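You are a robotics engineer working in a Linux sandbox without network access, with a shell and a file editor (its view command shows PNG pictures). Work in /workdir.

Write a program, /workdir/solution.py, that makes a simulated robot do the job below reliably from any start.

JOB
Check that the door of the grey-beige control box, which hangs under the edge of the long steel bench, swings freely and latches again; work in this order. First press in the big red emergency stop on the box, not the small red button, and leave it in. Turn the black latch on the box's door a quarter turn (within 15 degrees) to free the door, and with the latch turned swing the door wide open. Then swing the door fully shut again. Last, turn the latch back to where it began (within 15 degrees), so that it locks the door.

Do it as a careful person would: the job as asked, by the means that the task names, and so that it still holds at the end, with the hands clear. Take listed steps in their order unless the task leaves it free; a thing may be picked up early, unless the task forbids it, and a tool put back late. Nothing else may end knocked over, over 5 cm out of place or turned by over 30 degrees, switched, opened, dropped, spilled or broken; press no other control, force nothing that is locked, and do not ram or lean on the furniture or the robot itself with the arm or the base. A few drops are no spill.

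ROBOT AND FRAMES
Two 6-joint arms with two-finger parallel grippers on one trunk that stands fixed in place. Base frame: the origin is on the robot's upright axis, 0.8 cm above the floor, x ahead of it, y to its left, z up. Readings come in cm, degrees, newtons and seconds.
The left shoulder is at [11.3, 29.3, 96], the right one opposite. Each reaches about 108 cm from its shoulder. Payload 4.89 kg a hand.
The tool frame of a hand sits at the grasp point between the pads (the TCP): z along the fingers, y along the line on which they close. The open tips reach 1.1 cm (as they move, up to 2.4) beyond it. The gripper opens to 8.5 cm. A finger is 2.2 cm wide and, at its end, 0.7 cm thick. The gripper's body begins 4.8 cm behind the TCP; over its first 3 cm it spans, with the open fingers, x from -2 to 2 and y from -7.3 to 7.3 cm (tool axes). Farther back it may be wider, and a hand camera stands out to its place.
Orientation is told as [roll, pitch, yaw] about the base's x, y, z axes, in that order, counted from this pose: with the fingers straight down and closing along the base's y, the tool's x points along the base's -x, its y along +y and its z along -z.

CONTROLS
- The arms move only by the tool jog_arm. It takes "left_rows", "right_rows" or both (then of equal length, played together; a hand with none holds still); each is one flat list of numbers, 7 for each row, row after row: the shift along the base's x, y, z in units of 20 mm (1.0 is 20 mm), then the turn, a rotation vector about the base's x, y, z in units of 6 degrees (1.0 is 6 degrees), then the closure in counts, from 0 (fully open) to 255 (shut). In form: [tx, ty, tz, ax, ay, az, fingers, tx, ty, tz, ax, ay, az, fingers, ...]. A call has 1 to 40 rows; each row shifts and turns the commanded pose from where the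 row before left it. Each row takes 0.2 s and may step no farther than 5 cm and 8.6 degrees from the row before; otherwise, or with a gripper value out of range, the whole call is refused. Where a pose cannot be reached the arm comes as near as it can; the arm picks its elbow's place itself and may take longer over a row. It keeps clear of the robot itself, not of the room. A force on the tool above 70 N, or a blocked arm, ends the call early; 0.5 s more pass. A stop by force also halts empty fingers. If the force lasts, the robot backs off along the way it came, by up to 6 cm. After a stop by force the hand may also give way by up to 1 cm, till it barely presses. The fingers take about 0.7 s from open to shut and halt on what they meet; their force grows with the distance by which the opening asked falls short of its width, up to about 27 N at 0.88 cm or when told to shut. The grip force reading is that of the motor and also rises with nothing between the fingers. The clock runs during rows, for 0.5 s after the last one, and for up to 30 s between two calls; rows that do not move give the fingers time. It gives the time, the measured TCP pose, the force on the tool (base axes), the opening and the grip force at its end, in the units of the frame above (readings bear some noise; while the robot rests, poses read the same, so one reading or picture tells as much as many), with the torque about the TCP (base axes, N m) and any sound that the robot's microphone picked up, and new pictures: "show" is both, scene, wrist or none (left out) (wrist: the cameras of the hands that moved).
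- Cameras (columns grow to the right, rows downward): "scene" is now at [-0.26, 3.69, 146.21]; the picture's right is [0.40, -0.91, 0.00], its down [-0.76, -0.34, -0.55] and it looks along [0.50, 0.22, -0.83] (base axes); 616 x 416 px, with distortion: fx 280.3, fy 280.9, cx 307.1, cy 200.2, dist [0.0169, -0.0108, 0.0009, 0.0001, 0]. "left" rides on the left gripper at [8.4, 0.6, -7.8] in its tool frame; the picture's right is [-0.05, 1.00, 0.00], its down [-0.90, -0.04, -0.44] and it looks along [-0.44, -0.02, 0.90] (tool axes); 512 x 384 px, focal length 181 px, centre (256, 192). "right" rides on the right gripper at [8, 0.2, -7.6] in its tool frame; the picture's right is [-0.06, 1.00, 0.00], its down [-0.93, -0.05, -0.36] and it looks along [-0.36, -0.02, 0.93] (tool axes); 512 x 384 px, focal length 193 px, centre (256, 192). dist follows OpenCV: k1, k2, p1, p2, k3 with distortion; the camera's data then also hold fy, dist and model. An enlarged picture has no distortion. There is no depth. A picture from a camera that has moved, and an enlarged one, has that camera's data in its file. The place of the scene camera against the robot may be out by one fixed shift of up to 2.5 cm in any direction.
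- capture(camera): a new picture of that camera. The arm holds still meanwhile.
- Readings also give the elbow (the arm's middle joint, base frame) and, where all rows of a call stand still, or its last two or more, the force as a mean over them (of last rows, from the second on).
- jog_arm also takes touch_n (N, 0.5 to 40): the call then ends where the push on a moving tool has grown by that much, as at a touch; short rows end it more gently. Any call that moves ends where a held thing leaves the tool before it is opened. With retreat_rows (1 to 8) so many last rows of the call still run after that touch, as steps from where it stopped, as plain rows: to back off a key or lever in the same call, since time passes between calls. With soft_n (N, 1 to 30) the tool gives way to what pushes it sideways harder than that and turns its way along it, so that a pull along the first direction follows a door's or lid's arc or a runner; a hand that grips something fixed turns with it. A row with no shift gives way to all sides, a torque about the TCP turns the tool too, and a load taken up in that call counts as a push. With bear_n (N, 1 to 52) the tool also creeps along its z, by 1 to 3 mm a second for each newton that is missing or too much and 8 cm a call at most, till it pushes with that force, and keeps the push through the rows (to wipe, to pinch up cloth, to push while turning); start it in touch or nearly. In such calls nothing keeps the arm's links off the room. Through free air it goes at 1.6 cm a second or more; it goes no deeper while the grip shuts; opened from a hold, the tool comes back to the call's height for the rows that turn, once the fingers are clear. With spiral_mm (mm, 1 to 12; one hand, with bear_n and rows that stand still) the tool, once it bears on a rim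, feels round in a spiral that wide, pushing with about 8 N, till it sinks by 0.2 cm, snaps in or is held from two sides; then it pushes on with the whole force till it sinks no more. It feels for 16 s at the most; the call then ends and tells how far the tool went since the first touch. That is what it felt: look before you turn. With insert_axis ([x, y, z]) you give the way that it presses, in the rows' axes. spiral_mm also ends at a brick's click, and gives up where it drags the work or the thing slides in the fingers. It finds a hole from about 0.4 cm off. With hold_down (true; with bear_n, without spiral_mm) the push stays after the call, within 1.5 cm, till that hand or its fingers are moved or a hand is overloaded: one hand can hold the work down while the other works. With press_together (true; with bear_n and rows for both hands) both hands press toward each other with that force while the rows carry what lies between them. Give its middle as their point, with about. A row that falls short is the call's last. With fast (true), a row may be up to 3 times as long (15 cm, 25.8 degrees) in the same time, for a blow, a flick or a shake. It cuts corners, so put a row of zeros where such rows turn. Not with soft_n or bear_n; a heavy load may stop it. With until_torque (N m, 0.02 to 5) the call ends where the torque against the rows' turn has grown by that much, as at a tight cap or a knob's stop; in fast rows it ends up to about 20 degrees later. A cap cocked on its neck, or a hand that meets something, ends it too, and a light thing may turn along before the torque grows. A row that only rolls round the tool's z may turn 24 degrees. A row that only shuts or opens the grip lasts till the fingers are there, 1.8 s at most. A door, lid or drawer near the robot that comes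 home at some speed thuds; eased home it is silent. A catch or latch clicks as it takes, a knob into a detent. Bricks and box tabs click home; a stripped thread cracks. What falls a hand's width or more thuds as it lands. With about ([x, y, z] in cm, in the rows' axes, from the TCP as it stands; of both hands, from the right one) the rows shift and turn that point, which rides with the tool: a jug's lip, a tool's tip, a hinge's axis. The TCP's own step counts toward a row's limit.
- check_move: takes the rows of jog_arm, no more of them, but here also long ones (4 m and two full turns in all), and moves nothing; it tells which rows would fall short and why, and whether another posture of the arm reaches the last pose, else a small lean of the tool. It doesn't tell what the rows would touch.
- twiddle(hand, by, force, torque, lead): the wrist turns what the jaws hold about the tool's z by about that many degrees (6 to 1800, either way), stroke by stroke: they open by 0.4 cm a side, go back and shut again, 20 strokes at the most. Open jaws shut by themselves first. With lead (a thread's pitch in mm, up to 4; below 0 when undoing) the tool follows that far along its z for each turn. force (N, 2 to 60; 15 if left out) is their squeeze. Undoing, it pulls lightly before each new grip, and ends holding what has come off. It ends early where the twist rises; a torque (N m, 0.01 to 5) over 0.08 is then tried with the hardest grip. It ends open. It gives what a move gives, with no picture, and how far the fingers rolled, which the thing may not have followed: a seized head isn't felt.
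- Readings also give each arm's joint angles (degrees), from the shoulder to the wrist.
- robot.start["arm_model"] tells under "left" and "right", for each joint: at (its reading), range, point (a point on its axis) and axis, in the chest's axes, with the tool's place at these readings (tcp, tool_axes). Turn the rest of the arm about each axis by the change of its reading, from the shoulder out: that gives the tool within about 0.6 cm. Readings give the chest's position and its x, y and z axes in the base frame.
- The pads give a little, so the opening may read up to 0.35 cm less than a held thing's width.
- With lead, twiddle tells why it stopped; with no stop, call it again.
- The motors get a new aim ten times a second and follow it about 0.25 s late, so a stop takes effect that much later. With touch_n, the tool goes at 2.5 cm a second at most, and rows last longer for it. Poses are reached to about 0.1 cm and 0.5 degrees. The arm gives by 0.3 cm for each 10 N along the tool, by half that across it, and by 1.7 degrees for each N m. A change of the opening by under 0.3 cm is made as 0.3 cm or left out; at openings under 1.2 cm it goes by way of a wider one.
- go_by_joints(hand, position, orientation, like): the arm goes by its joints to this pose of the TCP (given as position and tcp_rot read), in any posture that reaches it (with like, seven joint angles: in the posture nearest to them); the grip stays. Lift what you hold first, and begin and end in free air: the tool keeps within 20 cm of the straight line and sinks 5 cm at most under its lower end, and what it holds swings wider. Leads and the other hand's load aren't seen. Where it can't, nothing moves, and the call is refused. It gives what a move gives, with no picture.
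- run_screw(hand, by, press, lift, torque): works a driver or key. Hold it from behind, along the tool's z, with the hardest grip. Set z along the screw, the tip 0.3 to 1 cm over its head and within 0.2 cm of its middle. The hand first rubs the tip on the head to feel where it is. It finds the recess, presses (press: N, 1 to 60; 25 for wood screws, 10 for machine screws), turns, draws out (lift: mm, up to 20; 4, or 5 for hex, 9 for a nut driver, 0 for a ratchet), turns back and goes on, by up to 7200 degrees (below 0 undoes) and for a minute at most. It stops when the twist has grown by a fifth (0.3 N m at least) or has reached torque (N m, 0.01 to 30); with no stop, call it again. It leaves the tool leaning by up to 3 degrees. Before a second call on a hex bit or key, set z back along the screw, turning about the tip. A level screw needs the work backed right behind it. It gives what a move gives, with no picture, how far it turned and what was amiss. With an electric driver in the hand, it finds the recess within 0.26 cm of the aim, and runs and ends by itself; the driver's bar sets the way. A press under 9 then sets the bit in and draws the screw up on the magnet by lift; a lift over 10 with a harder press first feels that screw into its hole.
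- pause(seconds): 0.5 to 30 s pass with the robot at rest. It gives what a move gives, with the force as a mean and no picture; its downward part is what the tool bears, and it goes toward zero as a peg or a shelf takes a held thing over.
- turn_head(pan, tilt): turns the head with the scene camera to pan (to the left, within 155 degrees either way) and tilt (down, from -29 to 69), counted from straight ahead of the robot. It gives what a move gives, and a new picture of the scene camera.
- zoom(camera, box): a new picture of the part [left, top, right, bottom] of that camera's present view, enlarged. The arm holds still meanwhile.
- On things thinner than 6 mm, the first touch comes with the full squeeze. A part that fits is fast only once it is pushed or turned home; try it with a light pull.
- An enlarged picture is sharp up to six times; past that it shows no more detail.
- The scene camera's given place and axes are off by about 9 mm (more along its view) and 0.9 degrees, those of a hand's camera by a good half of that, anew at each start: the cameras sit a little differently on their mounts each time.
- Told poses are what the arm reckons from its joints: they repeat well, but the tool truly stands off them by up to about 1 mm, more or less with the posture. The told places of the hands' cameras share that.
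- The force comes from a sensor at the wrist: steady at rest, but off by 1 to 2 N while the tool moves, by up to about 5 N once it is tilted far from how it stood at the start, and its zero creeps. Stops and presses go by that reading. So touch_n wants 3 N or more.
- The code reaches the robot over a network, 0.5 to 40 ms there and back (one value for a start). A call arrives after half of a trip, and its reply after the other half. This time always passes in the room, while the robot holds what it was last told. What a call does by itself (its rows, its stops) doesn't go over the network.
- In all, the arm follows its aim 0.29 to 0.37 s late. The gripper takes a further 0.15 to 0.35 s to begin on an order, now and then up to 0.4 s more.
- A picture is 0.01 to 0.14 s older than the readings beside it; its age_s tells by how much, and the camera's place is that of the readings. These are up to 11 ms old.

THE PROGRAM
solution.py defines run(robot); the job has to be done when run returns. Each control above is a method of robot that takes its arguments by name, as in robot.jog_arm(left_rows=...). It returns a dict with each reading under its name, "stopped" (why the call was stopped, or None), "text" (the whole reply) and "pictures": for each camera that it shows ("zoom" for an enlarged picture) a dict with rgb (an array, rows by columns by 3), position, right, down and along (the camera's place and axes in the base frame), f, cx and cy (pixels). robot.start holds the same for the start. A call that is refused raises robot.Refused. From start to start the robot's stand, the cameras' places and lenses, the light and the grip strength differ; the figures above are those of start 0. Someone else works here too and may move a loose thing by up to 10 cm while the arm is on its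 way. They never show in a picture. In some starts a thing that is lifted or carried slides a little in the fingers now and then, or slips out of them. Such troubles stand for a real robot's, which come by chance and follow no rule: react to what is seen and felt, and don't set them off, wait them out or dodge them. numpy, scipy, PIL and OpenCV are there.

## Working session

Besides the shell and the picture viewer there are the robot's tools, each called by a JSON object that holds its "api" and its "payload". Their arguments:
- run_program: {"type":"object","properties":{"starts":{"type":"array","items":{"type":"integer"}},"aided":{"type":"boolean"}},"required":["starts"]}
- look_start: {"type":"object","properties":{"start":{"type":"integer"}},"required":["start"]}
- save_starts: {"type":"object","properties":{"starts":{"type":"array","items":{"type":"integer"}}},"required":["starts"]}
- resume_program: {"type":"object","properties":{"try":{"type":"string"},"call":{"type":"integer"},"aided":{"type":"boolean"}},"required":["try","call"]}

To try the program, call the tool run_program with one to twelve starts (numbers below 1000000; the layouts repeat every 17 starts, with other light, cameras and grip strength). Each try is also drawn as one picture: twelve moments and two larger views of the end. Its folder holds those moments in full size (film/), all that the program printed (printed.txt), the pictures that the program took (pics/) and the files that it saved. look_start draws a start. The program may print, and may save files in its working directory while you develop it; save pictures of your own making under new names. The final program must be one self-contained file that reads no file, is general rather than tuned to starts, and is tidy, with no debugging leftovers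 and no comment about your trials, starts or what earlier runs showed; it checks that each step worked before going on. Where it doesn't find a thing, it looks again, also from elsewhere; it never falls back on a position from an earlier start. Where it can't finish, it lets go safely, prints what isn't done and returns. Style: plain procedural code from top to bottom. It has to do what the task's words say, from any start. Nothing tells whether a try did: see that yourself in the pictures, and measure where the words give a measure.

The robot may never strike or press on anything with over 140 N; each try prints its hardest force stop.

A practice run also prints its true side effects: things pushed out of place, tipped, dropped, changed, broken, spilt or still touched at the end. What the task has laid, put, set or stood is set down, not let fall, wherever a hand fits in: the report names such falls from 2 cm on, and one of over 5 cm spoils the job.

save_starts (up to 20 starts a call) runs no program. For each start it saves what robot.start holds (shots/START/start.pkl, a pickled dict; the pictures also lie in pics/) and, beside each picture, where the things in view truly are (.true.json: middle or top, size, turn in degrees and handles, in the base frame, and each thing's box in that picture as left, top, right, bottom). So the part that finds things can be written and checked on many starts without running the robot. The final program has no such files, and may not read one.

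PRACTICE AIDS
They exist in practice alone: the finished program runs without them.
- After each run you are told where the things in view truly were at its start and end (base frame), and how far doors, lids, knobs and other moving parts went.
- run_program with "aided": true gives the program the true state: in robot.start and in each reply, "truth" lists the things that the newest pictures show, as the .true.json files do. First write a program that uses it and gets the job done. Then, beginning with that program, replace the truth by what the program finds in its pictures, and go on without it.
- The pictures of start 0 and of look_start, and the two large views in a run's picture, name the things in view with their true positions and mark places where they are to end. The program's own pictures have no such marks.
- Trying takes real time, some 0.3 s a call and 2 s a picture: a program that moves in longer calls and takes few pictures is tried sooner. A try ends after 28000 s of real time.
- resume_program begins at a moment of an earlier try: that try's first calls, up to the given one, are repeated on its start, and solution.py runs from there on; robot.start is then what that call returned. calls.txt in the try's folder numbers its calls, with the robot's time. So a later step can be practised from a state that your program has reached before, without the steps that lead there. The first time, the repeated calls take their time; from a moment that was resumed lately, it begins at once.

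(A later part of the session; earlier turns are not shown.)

View /workdir/v/m1.png

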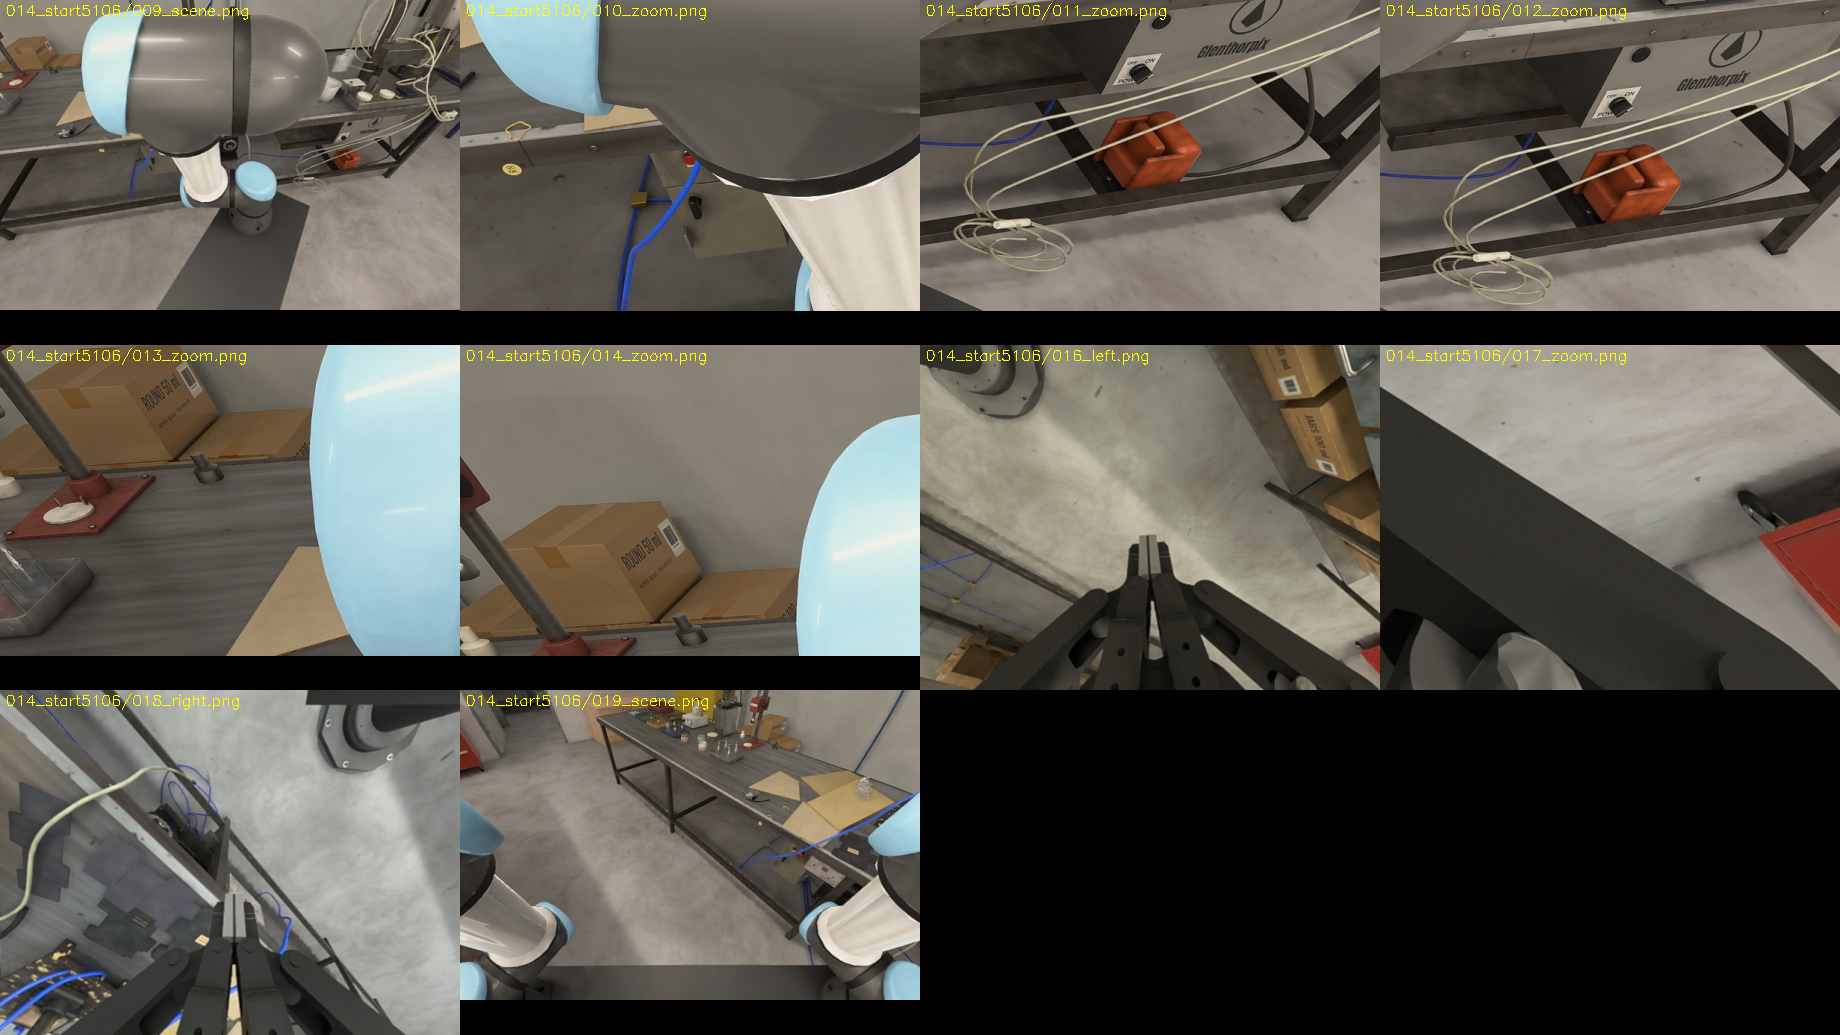

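```bash
cd /workdir && cat -n sol.py | sed -n 1,330p
```

```text
     1	"""Press the control box's emergency stop, unlatch its door, swing it open and shut, and latch it again.
     2	
     3	Lengths are in cm, angles in degrees. The box frame has its origin where the latch's axis meets the
     4	shut door, x into the box, y to the left and z up.
     5	"""
     6	import cv2
     7	import numpy as np
     8	from scipy.spatial.transform import Rotation
     9	
    10	X, Y, Z = np.eye(3)
    11	
    12	# What is known of the box is one vector: its place, heading and relative size, how far its three moving
    13	# parts have gone, and the mounting error (shift, turn) of the camera that measures it.
    14	ORIGIN, YAW, SCALE, TRAVEL, LATCH, DOOR, SHIFT, TWIST = slice(0, 3), 3, 4, 5, 6, 7, slice(8, 11), slice(11, 14)
    15	
    16	# The build of the box, in its own frame.
    17	HINGE = np.array([0.0, -12.7, 0.0])
    18	STOP_MIDDLE = np.array([-3.3, -6.3, 10.8])
    19	STOP_FACE = np.array([-4.1, -6.3, 10.8])
    20	BUTTON_FOOT = np.array([0.0, -1.7, 10.5])
    21	BAR_MIDDLE = np.array([-2.0, 0.0, 0.0])
    22	BAR_HALF = np.array([0.9, 0.55, 2.2])
    23	DOOR_FACE = np.array([[0.05, -12.55, -15.95], [0.05, 4.0, -15.95], [0.05, 4.0, 3.6], [0.05, -12.55, 3.6]])
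    24	
    25	# The hands.
    26	FINGERS_DOWN = np.diag([-1.0, 1.0, -1.0])
    27	FINGERTIP = 2.4                  # reach of the shut fingers beyond the TCP
    28	ROLL_LIMIT = 174                 # the last joint ends just short of half a turn
    29	SHUT, AJAR, OPEN = 255, 160, 0   # closures
    30	BAR_GRIP = (0.9, 1.8)            # openings at which the latch's bar is held by its flanks
    31	PARKED = np.array([34.0, 66.0, 100.0])
    32	
    33	# Places of the working arm in the box frame. The survey lists points and rolls to look from; three will do.
    34	WRIST_AT_WORK = [-32, -4, 0]
    35	WAY_DOWN = [[-28, -8, 36], [-26, -8, 0]]
    36	SURVEY = [([-27, -8, 0], 90), ([-25, -6, -3], 0), ([-25, -8, 4], 170),
    37	          ([-26, -12, 0], 90), ([-27, -9, -2], 20), ([-26, -5, 3], 160)]
    38	
    39	SURE, LIKELY = 0.5, 0.36         # likenesses of a view to the box
    40	PRESSED = 0.55                   # travel of the stop from which it counts as in
    41	QUARTER = 90                     # angle of the latch that frees the door
    42	WIDE, CLOSED = 96, 2             # angles of the door
    43	SWIVEL = 0.82                    # share of the door's turn that the hand does not follow
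    44	
    45	STOPPING = "pressing the emergency stop"
    46	OPENING = "unlatching the door and swinging it open"
    47	LATCHING = "shutting and latching the door"
    48	
    49	
    50	class Unfinished(Exception):
    51	    """A step could not be done."""
    52	
    53	
    54	# ---------------------------------------------------------------- geometry
    55	
    56	def turn(axis, degrees):
    57	    return Rotation.from_rotvec(np.radians(degrees) * axis).as_matrix()
    58	
    59	
    60	def to_base(box, points):
    61	    return box[ORIGIN] + np.asarray(points, float) @ turn(Z, box[YAW]).T
    62	
    63	
    64	def swung(points, angle):
    65	    """Where points that ride on the door lie once it is open by this angle."""
    66	    return HINGE + (points - HINGE) @ turn(Z, angle).T
    67	
    68	
    69	def ring(middle, radius):
    70	    angles = np.linspace(0, 2 * np.pi, 24, endpoint=False)
    71	    return middle + radius * (np.outer(np.cos(angles), Y) + np.outer(np.sin(angles), Z))
    72	
    73	
    74	STOP_HEAD = np.vstack([ring(STOP_MIDDLE + 1.35 * np.sin(a) * X, 1.92 * np.cos(a)) for a in np.linspace(-1.2, 1.2, 9)])
    75	BUTTON_CAP = np.vstack([ring(BUTTON_FOOT - out * X, 0.95) for out in (0.25, 1.4)])
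    76	LATCH_STEM = np.vstack([ring(-out * X, 1.05) for out in (0.0, 0.6)])
    77	LATCH_BAR = np.array([BAR_MIDDLE + (2 * np.array(corner) - 1) * (BAR_HALF - 0.3 * (1 - axis))
    78	                      for corner in np.ndindex(2, 2, 2) for axis in (X, Y, Z)])
    79	
    80	
    81	def box_parts(box):
    82	    """The visible parts, each as the corners of a convex body in the base frame."""
    83	    parts = {"stop": STOP_HEAD + box[TRAVEL] * X,
    84	             "button": BUTTON_CAP,
    85	             "bar": swung(LATCH_BAR @ turn(-X, box[LATCH]).T, box[DOOR]),
    86	             "stem": swung(LATCH_STEM, box[DOOR]),
    87	             "door": swung(DOOR_FACE, box[DOOR])}
    88	    return {name: to_base(box, box[SCALE] * points) for name, points in parts.items()}
    89	
    90	
    91	# ---------------------------------------------------------------- pictures
    92	
    93	def camera_axes(pic):
    94	    return np.column_stack([pic["right"], pic["down"], pic["along"]])
    95	
    96	
    97	def project(pic, points, box=None):
    98	    """Pixels of base-frame points; with a box, its camera correction is applied."""
    99	    seen = (points - pic["position"]) @ camera_axes(pic)
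   100	    if box is not None:
   101	        seen = (seen - box[SHIFT]) @ turn(box[TWIST], 1)
   102	    return np.array([pic["cx"], pic["cy"]]) - 0.5 + pic["f"] * seen[:, :2] / np.maximum(seen[:, 2:], 0.5)
   103	
   104	
   105	def rays(pic, pixels):
   106	    flat = (np.atleast_2d(pixels) + 0.5 - [pic["cx"], pic["cy"]]) / pic["f"]
   107	    lines = np.column_stack([flat, np.ones(len(flat))]) @ camera_axes(pic).T
   108	    return lines / np.linalg.norm(lines, axis=1, keepdims=True)
   109	
   110	
   111	def with_edges(pic):
   112	    """The picture with gradient maps of its redness and of its darkness."""
   113	    rgb = cv2.GaussianBlur(pic["rgb"].astype(np.float32), (0, 0), 1.3) + 8
   114	    red = np.clip((rgb[..., 0] - rgb[..., 1:].max(axis=2)) / rgb[..., 0], 0.15, 0.6)
   115	    dark = -np.log(rgb.mean(axis=2))
   116	    return {**pic, "red": np.dstack(np.gradient(red)[::-1]), "dark": np.dstack(np.gradient(dark)[::-1])}
   117	
   118	
   119	def red_spots(pic):
   120	    """Pixels of the small red patches in a picture, the lowest-lying directions first."""
   121	    rgb = cv2.GaussianBlur(pic["rgb"].astype(np.float32), (0, 0), 0.7) + 8
   122	    red = np.log(rgb[..., 0] / rgb[..., 1])
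   123	    red -= np.median(red) + 0.5 * np.maximum(np.log(rgb[..., 1] / rgb[..., 2]), 0)
   124	    _, _, stats, middles = cv2.connectedComponentsWithStats((red > 0.25).astype(np.uint8))
   125	    spots = []
   126	    for i in np.argsort(-stats[:, cv2.CC_STAT_AREA]):
   127	        if 2 <= stats[i, cv2.CC_STAT_AREA] <= 1500 and all(np.linalg.norm(middles[i] - s) > 9 for s in spots):
   128	            spots.append(middles[i])
   129	    return sorted(spots, key=lambda spot: rays(pic, spot)[0, 2])
   130	
   131	
   132	def outlines(view, box):
   133	    """Samples along each part's outline: (name, blend of the part's corners, pixels, outward normals)."""
   134	    corners = {name: project(view, points, box).astype(np.float32) for name, points in box_parts(box).items()}
   135	    stem = cv2.convexHull(corners["stem"])
   136	    found = []
   137	    for name, count in (("stop", 32), ("button", 16), ("bar", 40), ("door", 80)):
   138	        hull = cv2.convexHull(corners[name], returnPoints=False).ravel()
   139	        after = np.roll(hull, -1)
   140	        sides = corners[name][after] - corners[name][hull]
   141	        lengths = np.linalg.norm(sides, axis=1) + 1e-6
   142	        ends = np.cumsum(lengths)
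   143	        along = (np.arange(count) + 0.5) / count * ends[-1]
   144	        side = np.searchsorted(ends, along)
   145	        rest = (ends[side] - along) / lengths[side]
   146	        blend = np.zeros((count, len(corners[name])))
   147	        blend[np.arange(count), hull[side]] += rest
   148	        blend[np.arange(count), after[side]] += 1 - rest
   149	        pixels = blend @ corners[name]
   150	        normals = sides[side, ::-1] * [1, -1] / lengths[side, None]
   151	        keep = [name != "bar" or cv2.pointPolygonTest(stem, tuple(pixel), False) < 0 for pixel in pixels]
   152	        if any(keep):
   153	            found.append((name, blend[keep], pixels[keep], normals[keep]))
   154	    return found
   155	
   156	
   157	def edge_strength(view, name, pixels, normals):
   158	    """How strongly an edge of this part's kind runs through pixels [sample, trial], across each normal."""
   159	    field = view["red" if name in ("stop", "button") else "dark"]
   160	    slope = cv2.remap(field, pixels.astype(np.float32), None, cv2.INTER_LINEAR)
   161	    across = -np.einsum("stk,sk->st", slope, normals)
   162	    lengthwise = np.einsum("stk,sk->st", slope, normals[:, ::-1] * [1, -1])
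   163	    return (np.abs(across) if name == "door" else across) - np.abs(lengthwise)
   164	
   165	
   166	def likeness(view, box, shifts=np.zeros((1, 2)), part=None):
   167	    """How well the outlines of the box, or of one part, lie on edges (about 0 to 1), for each shift in pixels."""
   168	    strength = np.vstack([edge_strength(view, name, pixels[:, None] + shifts, normals)
   169	                          for name, _, pixels, normals in outlines(view, box) if part in (None, name)] or [0.0])
   170	    return np.mean(strength / (np.abs(strength) + 0.015), axis=0)
   171	
   172	
   173	def bench_heading(view, sight):
   174	    """The heading square to the picture's prevailing level lines, on the side that the sight line runs to."""
   175	    size = np.linalg.norm(view["dark"], axis=2)
   176	    rows, columns = np.nonzero(size > 0.03)
   177	    pixels = np.column_stack([columns, rows])
   178	    tangents = view["dark"][rows, columns, ::-1] * [1, -1] / size[rows, columns, None]
   179	    planes = np.cross(rays(view, pixels), rays(view, pixels + tangents))
   180	    bearing = np.degrees(np.arctan2(sight[1], sight[0]))
   181	    offsets = (np.degrees(np.arctan2(planes[:, 1], planes[:, 0])) - bearing + 90) % 180 - 90
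   182	    votes, bins = np.histogram(offsets, np.arange(-70, 70.1, 0.5), weights=np.minimum(size[rows, columns], 0.15))
   183	    return bearing + bins[np.argmax(np.convolve(votes, np.hanning(9), "same"))] + 0.25
   184	
   185	
   186	def search(view, box, sight, distances, spread):
   187	    """Try the box with its stop at these distances along a sight line and up to spread cm beside it."""
   188	    best = (-1.0, box)
   189	    for distance in distances:
   190	        trial = box.copy()
   191	        trial[ORIGIN] += view["position"] + distance * sight - to_base(box, STOP_MIDDLE)
   192	        pixel = project(view, to_base(trial, [STOP_MIDDLE]))[0]
   193	        steps = np.linspace(-1, 1, 49) * spread * view["f"] / distance
   194	        shifts = np.stack(np.meshgrid(steps, steps), axis=-1).reshape(-1, 2)
   195	        scores = likeness(view, trial, shifts)
   196	        if scores.max() > best[0]:
   197	            line = rays(view, pixel + shifts[scores.argmax()])[0]
   198	            trial[ORIGIN] += distance * (line * (sight @ view["along"]) / (line @ view["along"]) - sight)
   199	            best = (scores.max(), trial)
   200	    return best
   201	
   202	
   203	def match_edges(view, box, reach):
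   204	    """Pair outline samples with the edges up to reach cm beside them."""
   205	    cm_per_pixel = abs((box[ORIGIN] - view["position"]) @ view["along"]) / view["f"]
   206	    offsets = np.linspace(-1, 1, 41) * max(reach / cm_per_pixel, 2.5)
   207	    nearness = np.exp(-np.linspace(-1.5, 1.5, 41) ** 2)[1:-1]
   208	    matches = {}
   209	    for name, blend, pixels, normals in outlines(view, box):
   210	        strength = edge_strength(view, name, pixels[:, None] + offsets[:, None] * normals[:, None], normals)
   211	        inner = strength[:, 1:-1]
   212	        peaks = (inner > 0.012) & (inner >= strength[:, :-2]) & (inner >= strength[:, 2:])
   213	        pick = np.argmax(peaks * np.minimum(inner, 0.06) * nearness, axis=1)
   214	        targets = pixels + offsets[pick + 1, None] * normals
   215	        keep = peaks.any(axis=1) & np.all((targets > 3) & (targets < np.array(view["rgb"].shape[1::-1]) - 4), axis=1)
   216	        matches[name] = (blend[keep], targets[keep], normals[keep] * cm_per_pixel)
   217	    return matches
   218	
   219	
   220	def misfits(views, box):
   221	    parts = box_parts(box)
   222	    return np.concatenate([np.sum((blend @ project(view, parts[name], box) - targets) * normals, axis=1)
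   223	                           for view in views for name, (blend, targets, normals) in view["matches"].items()])
   224	
   225	
   226	def fit(views, guess, loose, slack=0.06):
   227	    """Fit the box to the views' matched edges. loose lists (entry of the box, how far its guess may be off)."""
   228	    leeway = np.zeros(len(guess))
   229	    for entry, amount in loose:
   230	        leeway[entry] = amount
   231	    axes = np.diag(leeway)[leeway > 0]
   232	    gone = np.zeros(len(axes))
   233	    for tolerance in slack * np.array([30, 8, 3, 1, 1, 1]):
   234	        box = guess + gone @ axes
   235	        errors = misfits(views, box)
   236	        slopes = np.column_stack([(misfits(views, box + 0.01 * axis) - errors) / 0.01 for axis in axes])
   237	        weighted = slopes.T / (1 + (errors / tolerance) ** 2) / 0.1 ** 2
   238	        gone -= np.linalg.solve(weighted @ slopes + np.eye(len(axes)), weighted @ errors + gone)
   239	    return guess + gone @ axes
   240	
   241	
   242	def recognise(view, guess, spread):
   243	    """Find the box within spread cm of a guess in one view. Gives (likeness, box) and keeps the view's matches."""
   244	    sight = to_base(guess, STOP_MIDDLE) - view["position"]
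   245	    distance = np.linalg.norm(sight)
   246	    _, found = search(view, guess, sight / distance, distance + np.arange(-spread, spread + 0.1, 0.5), spread)
   247	    box = found
   248	    for reach in (0.7, 0.5, 0.3, 0.2, 0.15):
   249	        view["matches"] = match_edges(view, box, reach)
   250	        box = fit([view], found, [(ORIGIN, 2), (YAW, 3), (TWIST, 1), (LATCH, 20), (TRAVEL, 1)], 0.35 * reach)
   251	    return likeness(view, box)[0], box
   252	
   253	
   254	# ---------------------------------------------------------------- moving an arm
   255	
   256	def tool_axes(pitch, roll):
   257	    """Fingers along +x and pitched down; the camera is on top at roll 0, right at 90 and below at 180."""
   258	    return turn(Y, pitch) @ np.column_stack([Z, -Y, X]) @ turn(Z, roll)
   259	
   260	
   261	def pose_at(box, point, axes):
   262	    return to_base(box, point), turn(Z, box[YAW]) @ axes
   263	
   264	
   265	def backed(pose, distance):
   266	    return pose[0] - distance * pose[1][:, 2], pose[1]
   267	
   268	
   269	def read_pose(reply, hand):
   270	    told = Rotation.from_euler("xyz", reply[hand + "_tcp_rot"], degrees=True)
   271	    return np.array(reply[hand + "_position"], float), told.as_matrix() @ FINGERS_DOWN
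   272	
   273	
   274	def difference(start, end):
   275	    """The shift and the rotation vector that lead from one pose to another."""
   276	    return end[0] - start[0], Rotation.from_matrix(end[1] @ start[1].T).as_rotvec(degrees=True)
   277	
   278	
   279	def rows_between(start, end, grip, step, spin):
   280	    shift, twist = difference(start, end)
   281	    count = max(1, int(np.ceil(max(np.linalg.norm(shift) / step, np.linalg.norm(twist) / spin))))
   282	    return [[*(shift / count / 2), *(twist / count / 6), grip]] * count
   283	
   284	
   285	def still(grip):
   286	    return [[0, 0, 0, 0, 0, 0, grip]] * 2
   287	
   288	
   289	def sense(arm, reply):
   290	    hand = arm["hand"]
   291	    arm.update(pose=read_pose(reply, hand), force=np.array(reply[hand + "_ft_force"]), opening=reply[hand + "_opening"])
   292	
   293	
   294	def jog(robot, arm, rows, **options):
   295	    """Play any number of rows. Gives why they were stopped, or None."""
   296	    for first in range(0, len(rows), 40):
   297	        flat = [float(value) for row in rows[first:first + 40] for value in row]
   298	        reply = robot.jog_arm(**{arm["hand"] + "_rows": flat}, **options)
   299	        sense(arm, reply)
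   300	        if reply["stopped"]:
   301	            return reply["stopped"]
   302	    return None
   303	
   304	
   305	def move(robot, arm, pose, grip=SHUT, within=1):
   306	    """Go through free air to within so many cm of a pose, stopping at any touch."""
   307	    for _ in range(3):
   308	        stopped = jog(robot, arm, rows_between(arm["pose"], pose, grip, 2.5, 6) + still(grip), touch_n=14)
   309	        shift, twist = difference(arm["pose"], pose)
   310	        if not stopped and np.linalg.norm(shift) < 0.2 and np.linalg.norm(twist) < 1:
   311	            break
   312	    if stopped or np.linalg.norm(shift) > within or np.linalg.norm(twist) > 3 * within:
   313	        raise Unfinished(f"the {arm['hand']} hand did not get to {np.round(pose[0], 1)}: {stopped or 'out of reach'}")
   314	    arm["aim"] = pose
   315	
   316	
   317	def creep(robot, arm, direction, distance, force):
   318	    """Go slowly with shut fingers till they push with this force. Gives whether they did."""
   319	    end = (arm["pose"][0] + distance * direction, arm["pose"][1])
   320	    return bool(jog(robot, arm, rows_between(arm["pose"], end, SHUT, 0.1, 6), touch_n=force))
   321	
   322	
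   323	def guide(robot, arm, poses, step=0.6, **options):
   324	    """Lead the held latch through these poses, and check that it came along."""
   325	    rows = []
   326	    for pose in poses:
   327	        rows += rows_between(arm["aim"], pose, SHUT, step, 4)
   328	        arm["aim"] = pose
   329	    stopped = jog(robot, arm, rows + still(SHUT), **options)
   330	    shift, twist = difference(arm["pose"], arm["aim"])
```

```bash
cd /workdir && cat -n sol.py | sed -n 330,620p
```

```text
   330	    shift, twist = difference(arm["pose"], arm["aim"])
   331	    if not BAR_GRIP[0] < arm["opening"] < BAR_GRIP[1]:
   332	        raise Unfinished("the latch is not between the fingers")
   333	    if stopped or np.linalg.norm(shift) > 1.3 or np.linalg.norm(twist) > 6:
   334	        raise Unfinished(f"the latch did not follow: {stopped or 'the hand fell short'}")
   335	
   336	
   337	def let_go(robot, arm):
   338	    """Open the fingers and draw them straight back."""
   339	    jog(robot, arm, still(AJAR))
   340	    jog(robot, arm, rows_between(arm["pose"], backed(arm["pose"], 6), AJAR, 1, 6) + still(AJAR), touch_n=14)
   341	
   342	
   343	# ---------------------------------------------------------------- finding the box
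   344	
   345	def enlarge(robot, camera, pic, pixels):
   346	    """An enlarged picture of the part of pic that holds these pixels."""
   347	    size = np.array(pic["rgb"].shape[1::-1])
   348	    low, high = np.clip(pixels.min(axis=0), 0, size), np.clip(pixels.max(axis=0), 0, size)
   349	    half = size / 2 * np.clip(((high - low) / size).max(), 1 / 6, 0.95)
   350	    middle = np.clip((low + high) / 2, half, size - half)
   351	    part = [int(value) for value in (*(middle - half), *(middle + half))]
   352	    return with_edges(robot.zoom(camera=camera, box=part)["pictures"]["zoom"])
   353	
   354	
   355	def clear_the_view(robot, arms):
   356	    """Lift both hands above the shoulders and swing them out to the sides."""
   357	    for arm in arms:
   358	        position, axes = arm["pose"]
   359	        move(robot, arm, (np.array([position[0], position[1], max(position[2], PARKED[2])]), axes), within=4)
   360	    for arm in sorted(arms, key=lambda arm: -arm["side"] * arm["pose"][0][1]):
   361	        move(robot, arm, (PARKED * [1, arm["side"], 1], FINGERS_DOWN), within=4)
   362	
   363	
   364	def spot_box(robot, camera, pic):
   365	    """Examine a picture's red spots for the front of the box. Gives the best (likeness, box)."""
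   366	    best = (0.0, None)
   367	    for spot in red_spots(pic)[:5]:
   368	        sight = rays(pic, spot)[0]
   369	        distances = [d for d in np.geomspace(50, 170, 100) if pic["position"][2] + d * sight[2] > 25]
   370	        view = enlarge(robot, camera, pic, spot + np.array([[-56, -56], [56, 56]]))
   371	        guess = np.zeros(14)
   372	        guess[SCALE], guess[YAW] = 1, bench_heading(view, sight)
   373	        best = max(best, search(view, guess, sight, distances, 5), key=lambda found: found[0])
   374	        if best[0] > SURE:
   375	            break
   376	    return best
   377	
   378	
   379	def find_box(robot):
   380	    """A rough place of the box, from the head's camera or else from those of the hands."""
   381	    best = (0.0, None)
   382	    looks = [("scene", robot.start["head pan, tilt"][0]), ("left", None), ("right", None)]
   383	    looks += [("scene", pan) for pan in (0, -45, 45, -90, 90)]
   384	    for camera, pan in looks:
   385	        reply = robot.capture(camera=camera) if pan is None else robot.turn_head(pan=pan, tilt=47)
   386	        best = max(best, spot_box(robot, camera, reply["pictures"][camera]), key=lambda found: found[0])
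   387	        if best[0] > SURE:
   388	            break
   389	    if best[0] < LIKELY:
   390	        raise Unfinished("the control box was not found")
   391	    return best[1]
   392	
   393	
   394	def look(robot, arm, box, point, roll):
   395	    """An enlarged view of the box's front from a point of the box frame, with the fingers opened out of the way."""
   396	    move(robot, arm, pose_at(box, point, tool_axes(0, roll)), within=4)
   397	    jog(robot, arm, still(OPEN))
   398	    pic = robot.capture(camera=arm["hand"])["pictures"][arm["hand"]]
   399	    front = [[-2, y, z] for y in (-17, 8) for z in (-20, 17)]
   400	    return enlarge(robot, arm["hand"], pic, project(pic, to_base(box, [*front, *swung(DOOR_FACE, box[DOOR])])))
   401	
   402	
   403	def face_box(robot, arm, box):
   404	    """Bring the wrist above the hand, as low work needs it, and lower the hand between the bench and the
   405	    robot's shoulders, tilted so that it fits through."""
   406	    side = arm["side"]
   407	    told = Rotation.from_matrix(tool_axes(50, 90) @ FINGERS_DOWN).as_euler("xyz", degrees=True)
   408	    sense(arm, robot.go_by_joints(hand=arm["hand"], position=[44, 40 * side, 98], orientation=told.tolist(),
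   409	                                  like=[-20, 10, 0, 120, -10, -70, -90 * side]))
   410	    for point in WAY_DOWN:
   411	        move(robot, arm, pose_at(box, point, tool_axes(45, 90)), within=4)
   412	
   413	
   414	def measure_box(robot, arm, rough):
   415	    """Fit the box to views at different rolls of the hand, which also shows how the camera sits on it."""
   416	    views, box = [], rough
   417	    for point, roll in SURVEY:
   418	        view = look(robot, arm, box, point, roll)
   419	        if recognise(view, box, 3 if views else 7)[0] > SURE:
   420	            views.append(view)
   421	            box = fit(views, rough, [(ORIGIN, 5), (YAW, 3), (SCALE, 0.015), (LATCH, 20), (SHIFT, 0.6), (TWIST, 0.6)])
   422	        if len(views) >= 3 and np.median(np.abs(misfits(views, box))) < 0.08:
   423	            return box, views
   424	    raise Unfinished("the control box could not be measured from close by")
   425	
   426	
   427	def inspect(robot, arm, box):
   428	    """The box with its door, latch and stop as they are now seen to stand. On a wide open door the bar is
   429	    seen end on and hides its angle, so there it is taken to be as the hand left it."""
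   430	    ranges = {TRAVEL: np.arange(0, 1.3, 0.1), DOOR: np.arange(0, 105, 0.5), LATCH: np.arange(-20, 110, 3)}
   431	    aside = -20 + 12 * np.cos(np.radians(box[DOOR]))
   432	    for point in ([-23, aside, 1], [-27, aside - 3, -2], [-27, aside + 1, 4]):
   433	        view = look(robot, arm, box, point, 90)
   434	        seen = box.copy()
   435	        for entry, values in ranges.items():
   436	            trials = np.tile(seen, (len(values), 1))
   437	            trials[:, entry] = values
   438	            seen = max(trials, key=lambda trial: likeness(view, trial)[0])
   439	        for reach in (0.4, 0.2):
   440	            view["matches"] = match_edges(view, seen, reach)
   441	            seen = fit([view], seen, [(TRAVEL, 0.5), (DOOR, 3), (LATCH, 10)])
   442	        end_on = seen[DOOR] > 70
   443	        if end_on:
   444	            seen[LATCH] = box[LATCH]
   445	        if likeness(view, seen)[0] > LIKELY and (end_on or likeness(view, seen, part="bar")[0] > LIKELY):
   446	            return seen
   447	    raise Unfinished("the door and its latch could not be made out")
   448	
   449	
   450	# ---------------------------------------------------------------- working the box
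   451	
   452	def press_stop(robot, arm, box):
   453	    """Push the mushroom head in from a little below, harder each time till it is seen to stay in."""
   454	    touching = backed(pose_at(box, box[SCALE] * STOP_FACE, tool_axes(-12, 100)), FINGERTIP)
   455	    for force in (15, 28, 40):
   456	        move(robot, arm, backed(touching, 16))
   457	        move(robot, arm, backed(touching, 2.5))
   458	        creep(robot, arm, turn(Z, box[YAW]) @ X, 6.5, force)
   459	        move(robot, arm, backed(touching, 8))
   460	        box = inspect(robot, arm, box)
   461	        if box[TRAVEL] > PRESSED:
   462	            return box
   463	    raise Unfinished("the emergency stop does not stay in")
   464	
   465	
   466	def grip_pose(box, door, latch):
   467	    """Where the hand holds the latch. There is no room for it to turn with the door, so the bar swivels
   468	    between the pads, and the fingertips draw back along it to stay clear of its stem."""
   469	    axes = turn(Z, door) @ tool_axes(0, min(180 - latch, ROLL_LIMIT)) @ turn(Y, SWIVEL * door)
   470	    bar = box[SCALE] * swung(BAR_MIDDLE, door) - 0.15 * min(door / 45, 1) * axes[:, 0]
   471	    return backed(pose_at(box, bar, axes), FINGERTIP - 0.55 + 0.89 * (door / WIDE) ** 2)
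   472	
   473	
   474	def feel_depth(robot, arm, box, views):
   475	    """Correct the box's distance by a light touch on the front of the latch."""
   476	    inward = turn(Z, box[YAW]) @ X
   477	    front = to_base(box, box[SCALE] * (BAR_MIDDLE - BAR_HALF * X))
   478	    touching = backed((front, grip_pose(box, 0, box[LATCH])[1]), FINGERTIP)
   479	    move(robot, arm, (to_base(box, [-14, -4, 0]), touching[1]))
   480	    move(robot, arm, backed(touching, 2.5))
   481	    if not creep(robot, arm, inward, 5, 5):
   482	        raise Unfinished("the latch was not felt where it is seen")
   483	    felt = box.copy()
   484	    felt[ORIGIN] += inward * ((arm["pose"][0] - touching[0]) @ inward)
   485	    move(robot, arm, backed(arm["pose"], 1.5))
   486	    for view in views:
   487	        view["matches"].pop("stop", None)
   488	    return fit(views, felt, [(SHIFT, 2)])
   489	
   490	
   491	def take_latch(robot, arm, box):
   492	    holding = grip_pose(box, box[DOOR], box[LATCH])
   493	    before = backed(holding, 3 + box[DOOR] / 20)
   494	    move(robot, arm, (arm["pose"][0], holding[1]), AJAR)
   495	    move(robot, arm, before, AJAR)
   496	    move(robot, arm, holding, AJAR)
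   497	    arm["unloaded"] = arm["force"]
   498	    jog(robot, arm, still(SHUT))
   499	    guide(robot, arm, [])
   500	
   501	
   502	def turn_latch(robot, arm, box, angle, press=0.0):
   503	    """Turn the held latch to an angle, with the hand aimed press cm deeper to keep the door on its seat."""
   504	    angles = np.linspace(box[LATCH], angle, 2 + int(abs(angle - box[LATCH]) / 3.5))[1:]
   505	    box[LATCH] = angle
   506	    guide(robot, arm, [backed(grip_pose(box, box[DOOR], a), -press) for a in angles], until_torque=1.2)
   507	
   508	
   509	def swing_door(robot, arm, box, angle, step=0.6):
   510	    """Swing the door to an angle by its latch, checking the hold along the way."""
   511	    for goal in np.linspace(box[DOOR], angle, 2 + int(abs(angle - box[DOOR]) / 24))[1:]:
   512	        angles = np.linspace(box[DOOR], goal, 2 + int(abs(goal - box[DOOR]) / 2))[1:]
   513	        box[DOOR] = goal
   514	        guide(robot, arm, [grip_pose(box, a, box[LATCH]) for a in angles], step, touch_n=35)
   515	
   516	
   517	def shut_door(robot, arm, box):
   518	    """Ease the door home. Gives how much deeper the hand had to aim till it felt the door's seat."""
   519	    swing_door(robot, arm, box, min(box[DOOR], 5))
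   520	    swing_door(robot, arm, box, 0, step=0.1)
   521	    home = grip_pose(box, 0, box[LATCH])
   522	    inward = home[1][:, 2]
   523	    for press in np.arange(0.15, 1.1, 0.15):
   524	        before = arm["pose"][0]
   525	        guide(robot, arm, [backed(home, -press)])
   526	        if (arm["unloaded"] - arm["force"]) @ inward > 7 and (arm["pose"][0] - before) @ inward < 0.06:
   527	            return press
   528	    raise Unfinished("the door was not felt to come home")
   529	
   530	
   531	def work_door(robot, arm, box, began, todo):
   532	    """With one hold on the latch, do what is left of unlatching, opening, shutting and latching."""
   533	    take_latch(robot, arm, box)
   534	    if OPENING in todo or box[DOOR] > 0:
   535	        turn_latch(robot, arm, box, QUARTER)
   536	    if OPENING in todo:
   537	        swing_door(robot, arm, box, WIDE)
   538	        todo.remove(OPENING)
   539	    press = shut_door(robot, arm, box)
   540	    turn_latch(robot, arm, box, began, press)
   541	
   542	
   543	def check_door(robot, arm, box, todo):
   544	    """Work the door and look at the result; after a lost hold, go on from how things are seen to stand."""
   545	    began = box[LATCH]
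   546	    for _ in range(6):
   547	        if box[DOOR] < CLOSED:
   548	            box[DOOR] = 0
   549	        try:
   550	            work_door(robot, arm, box, began, todo)
   551	        except Unfinished as trouble:
   552	            print(f"Letting go to look again: {trouble}")
   553	        let_go(robot, arm)
   554	        box = inspect(robot, arm, box)
   555	        if OPENING in todo and box[DOOR] > WIDE - 4:
   556	            todo.remove(OPENING)
   557	        if OPENING not in todo and box[DOOR] < CLOSED and abs(box[LATCH] - began) < 11:
   558	            todo.remove(LATCHING)
   559	            return box
   560	    raise Unfinished(f"the door stands at {box[DOOR]:.0f} degrees and its latch at {box[LATCH]:.0f}")
   561	
   562	
   563	def run(robot):
   564	    arms = [{"hand": "left", "side": 1}, {"hand": "right", "side": -1}]
   565	    for arm in arms:
   566	        sense(arm, robot.start)
   567	    todo = [STOPPING, OPENING, LATCHING]
   568	    worker = None
   569	    try:
   570	        clear_the_view(robot, arms)
   571	        box = find_box(robot)
   572	        worker = max(arms, key=lambda arm: arm["side"] * to_base(box, WRIST_AT_WORK)[1])
   573	        face_box(robot, worker, box)
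   574	        box, views = measure_box(robot, worker, box)
   575	        box = press_stop(robot, worker, box)
   576	        todo.remove(STOPPING)
   577	        box = feel_depth(robot, worker, box, views)
   578	        box = check_door(robot, worker, box, todo)
   579	        if box[TRAVEL] < PRESSED:
   580	            todo.append(STOPPING)
   581	            raise Unfinished("the emergency stop has come out again")
   582	        print(f"Done: stop in by {box[TRAVEL]:.1f} cm, door at {box[DOOR]:.1f} degrees, latch at {box[LATCH]:.1f}.")
   583	    except (Unfinished, robot.Refused) as trouble:
   584	        print(f"Stopped: {trouble}. Not done: {'; '.join(todo)}.")
   585	        if worker is not None:
   586	            let_go(robot, worker)
```

```bash
cd /workdir && sed -i 's/for pan in (0, -45, 45, -90, 90)\]/for pan in (0, -20, 20, -45, 45, -90, 90)]/' sol.py && cp sol.py solution.py && python -c "import solution; print('ok')" && awk '{ if (length($0) > 120) print FILENAME": "FNR }' solution.py; grep -n "for pan in" solution.py; wc -l solution.py
```

```text
ok
383:    looks += [("scene", pan) for pan in (0, -20, 20, -45, 45, -90, 90)]
586 solution.py
```

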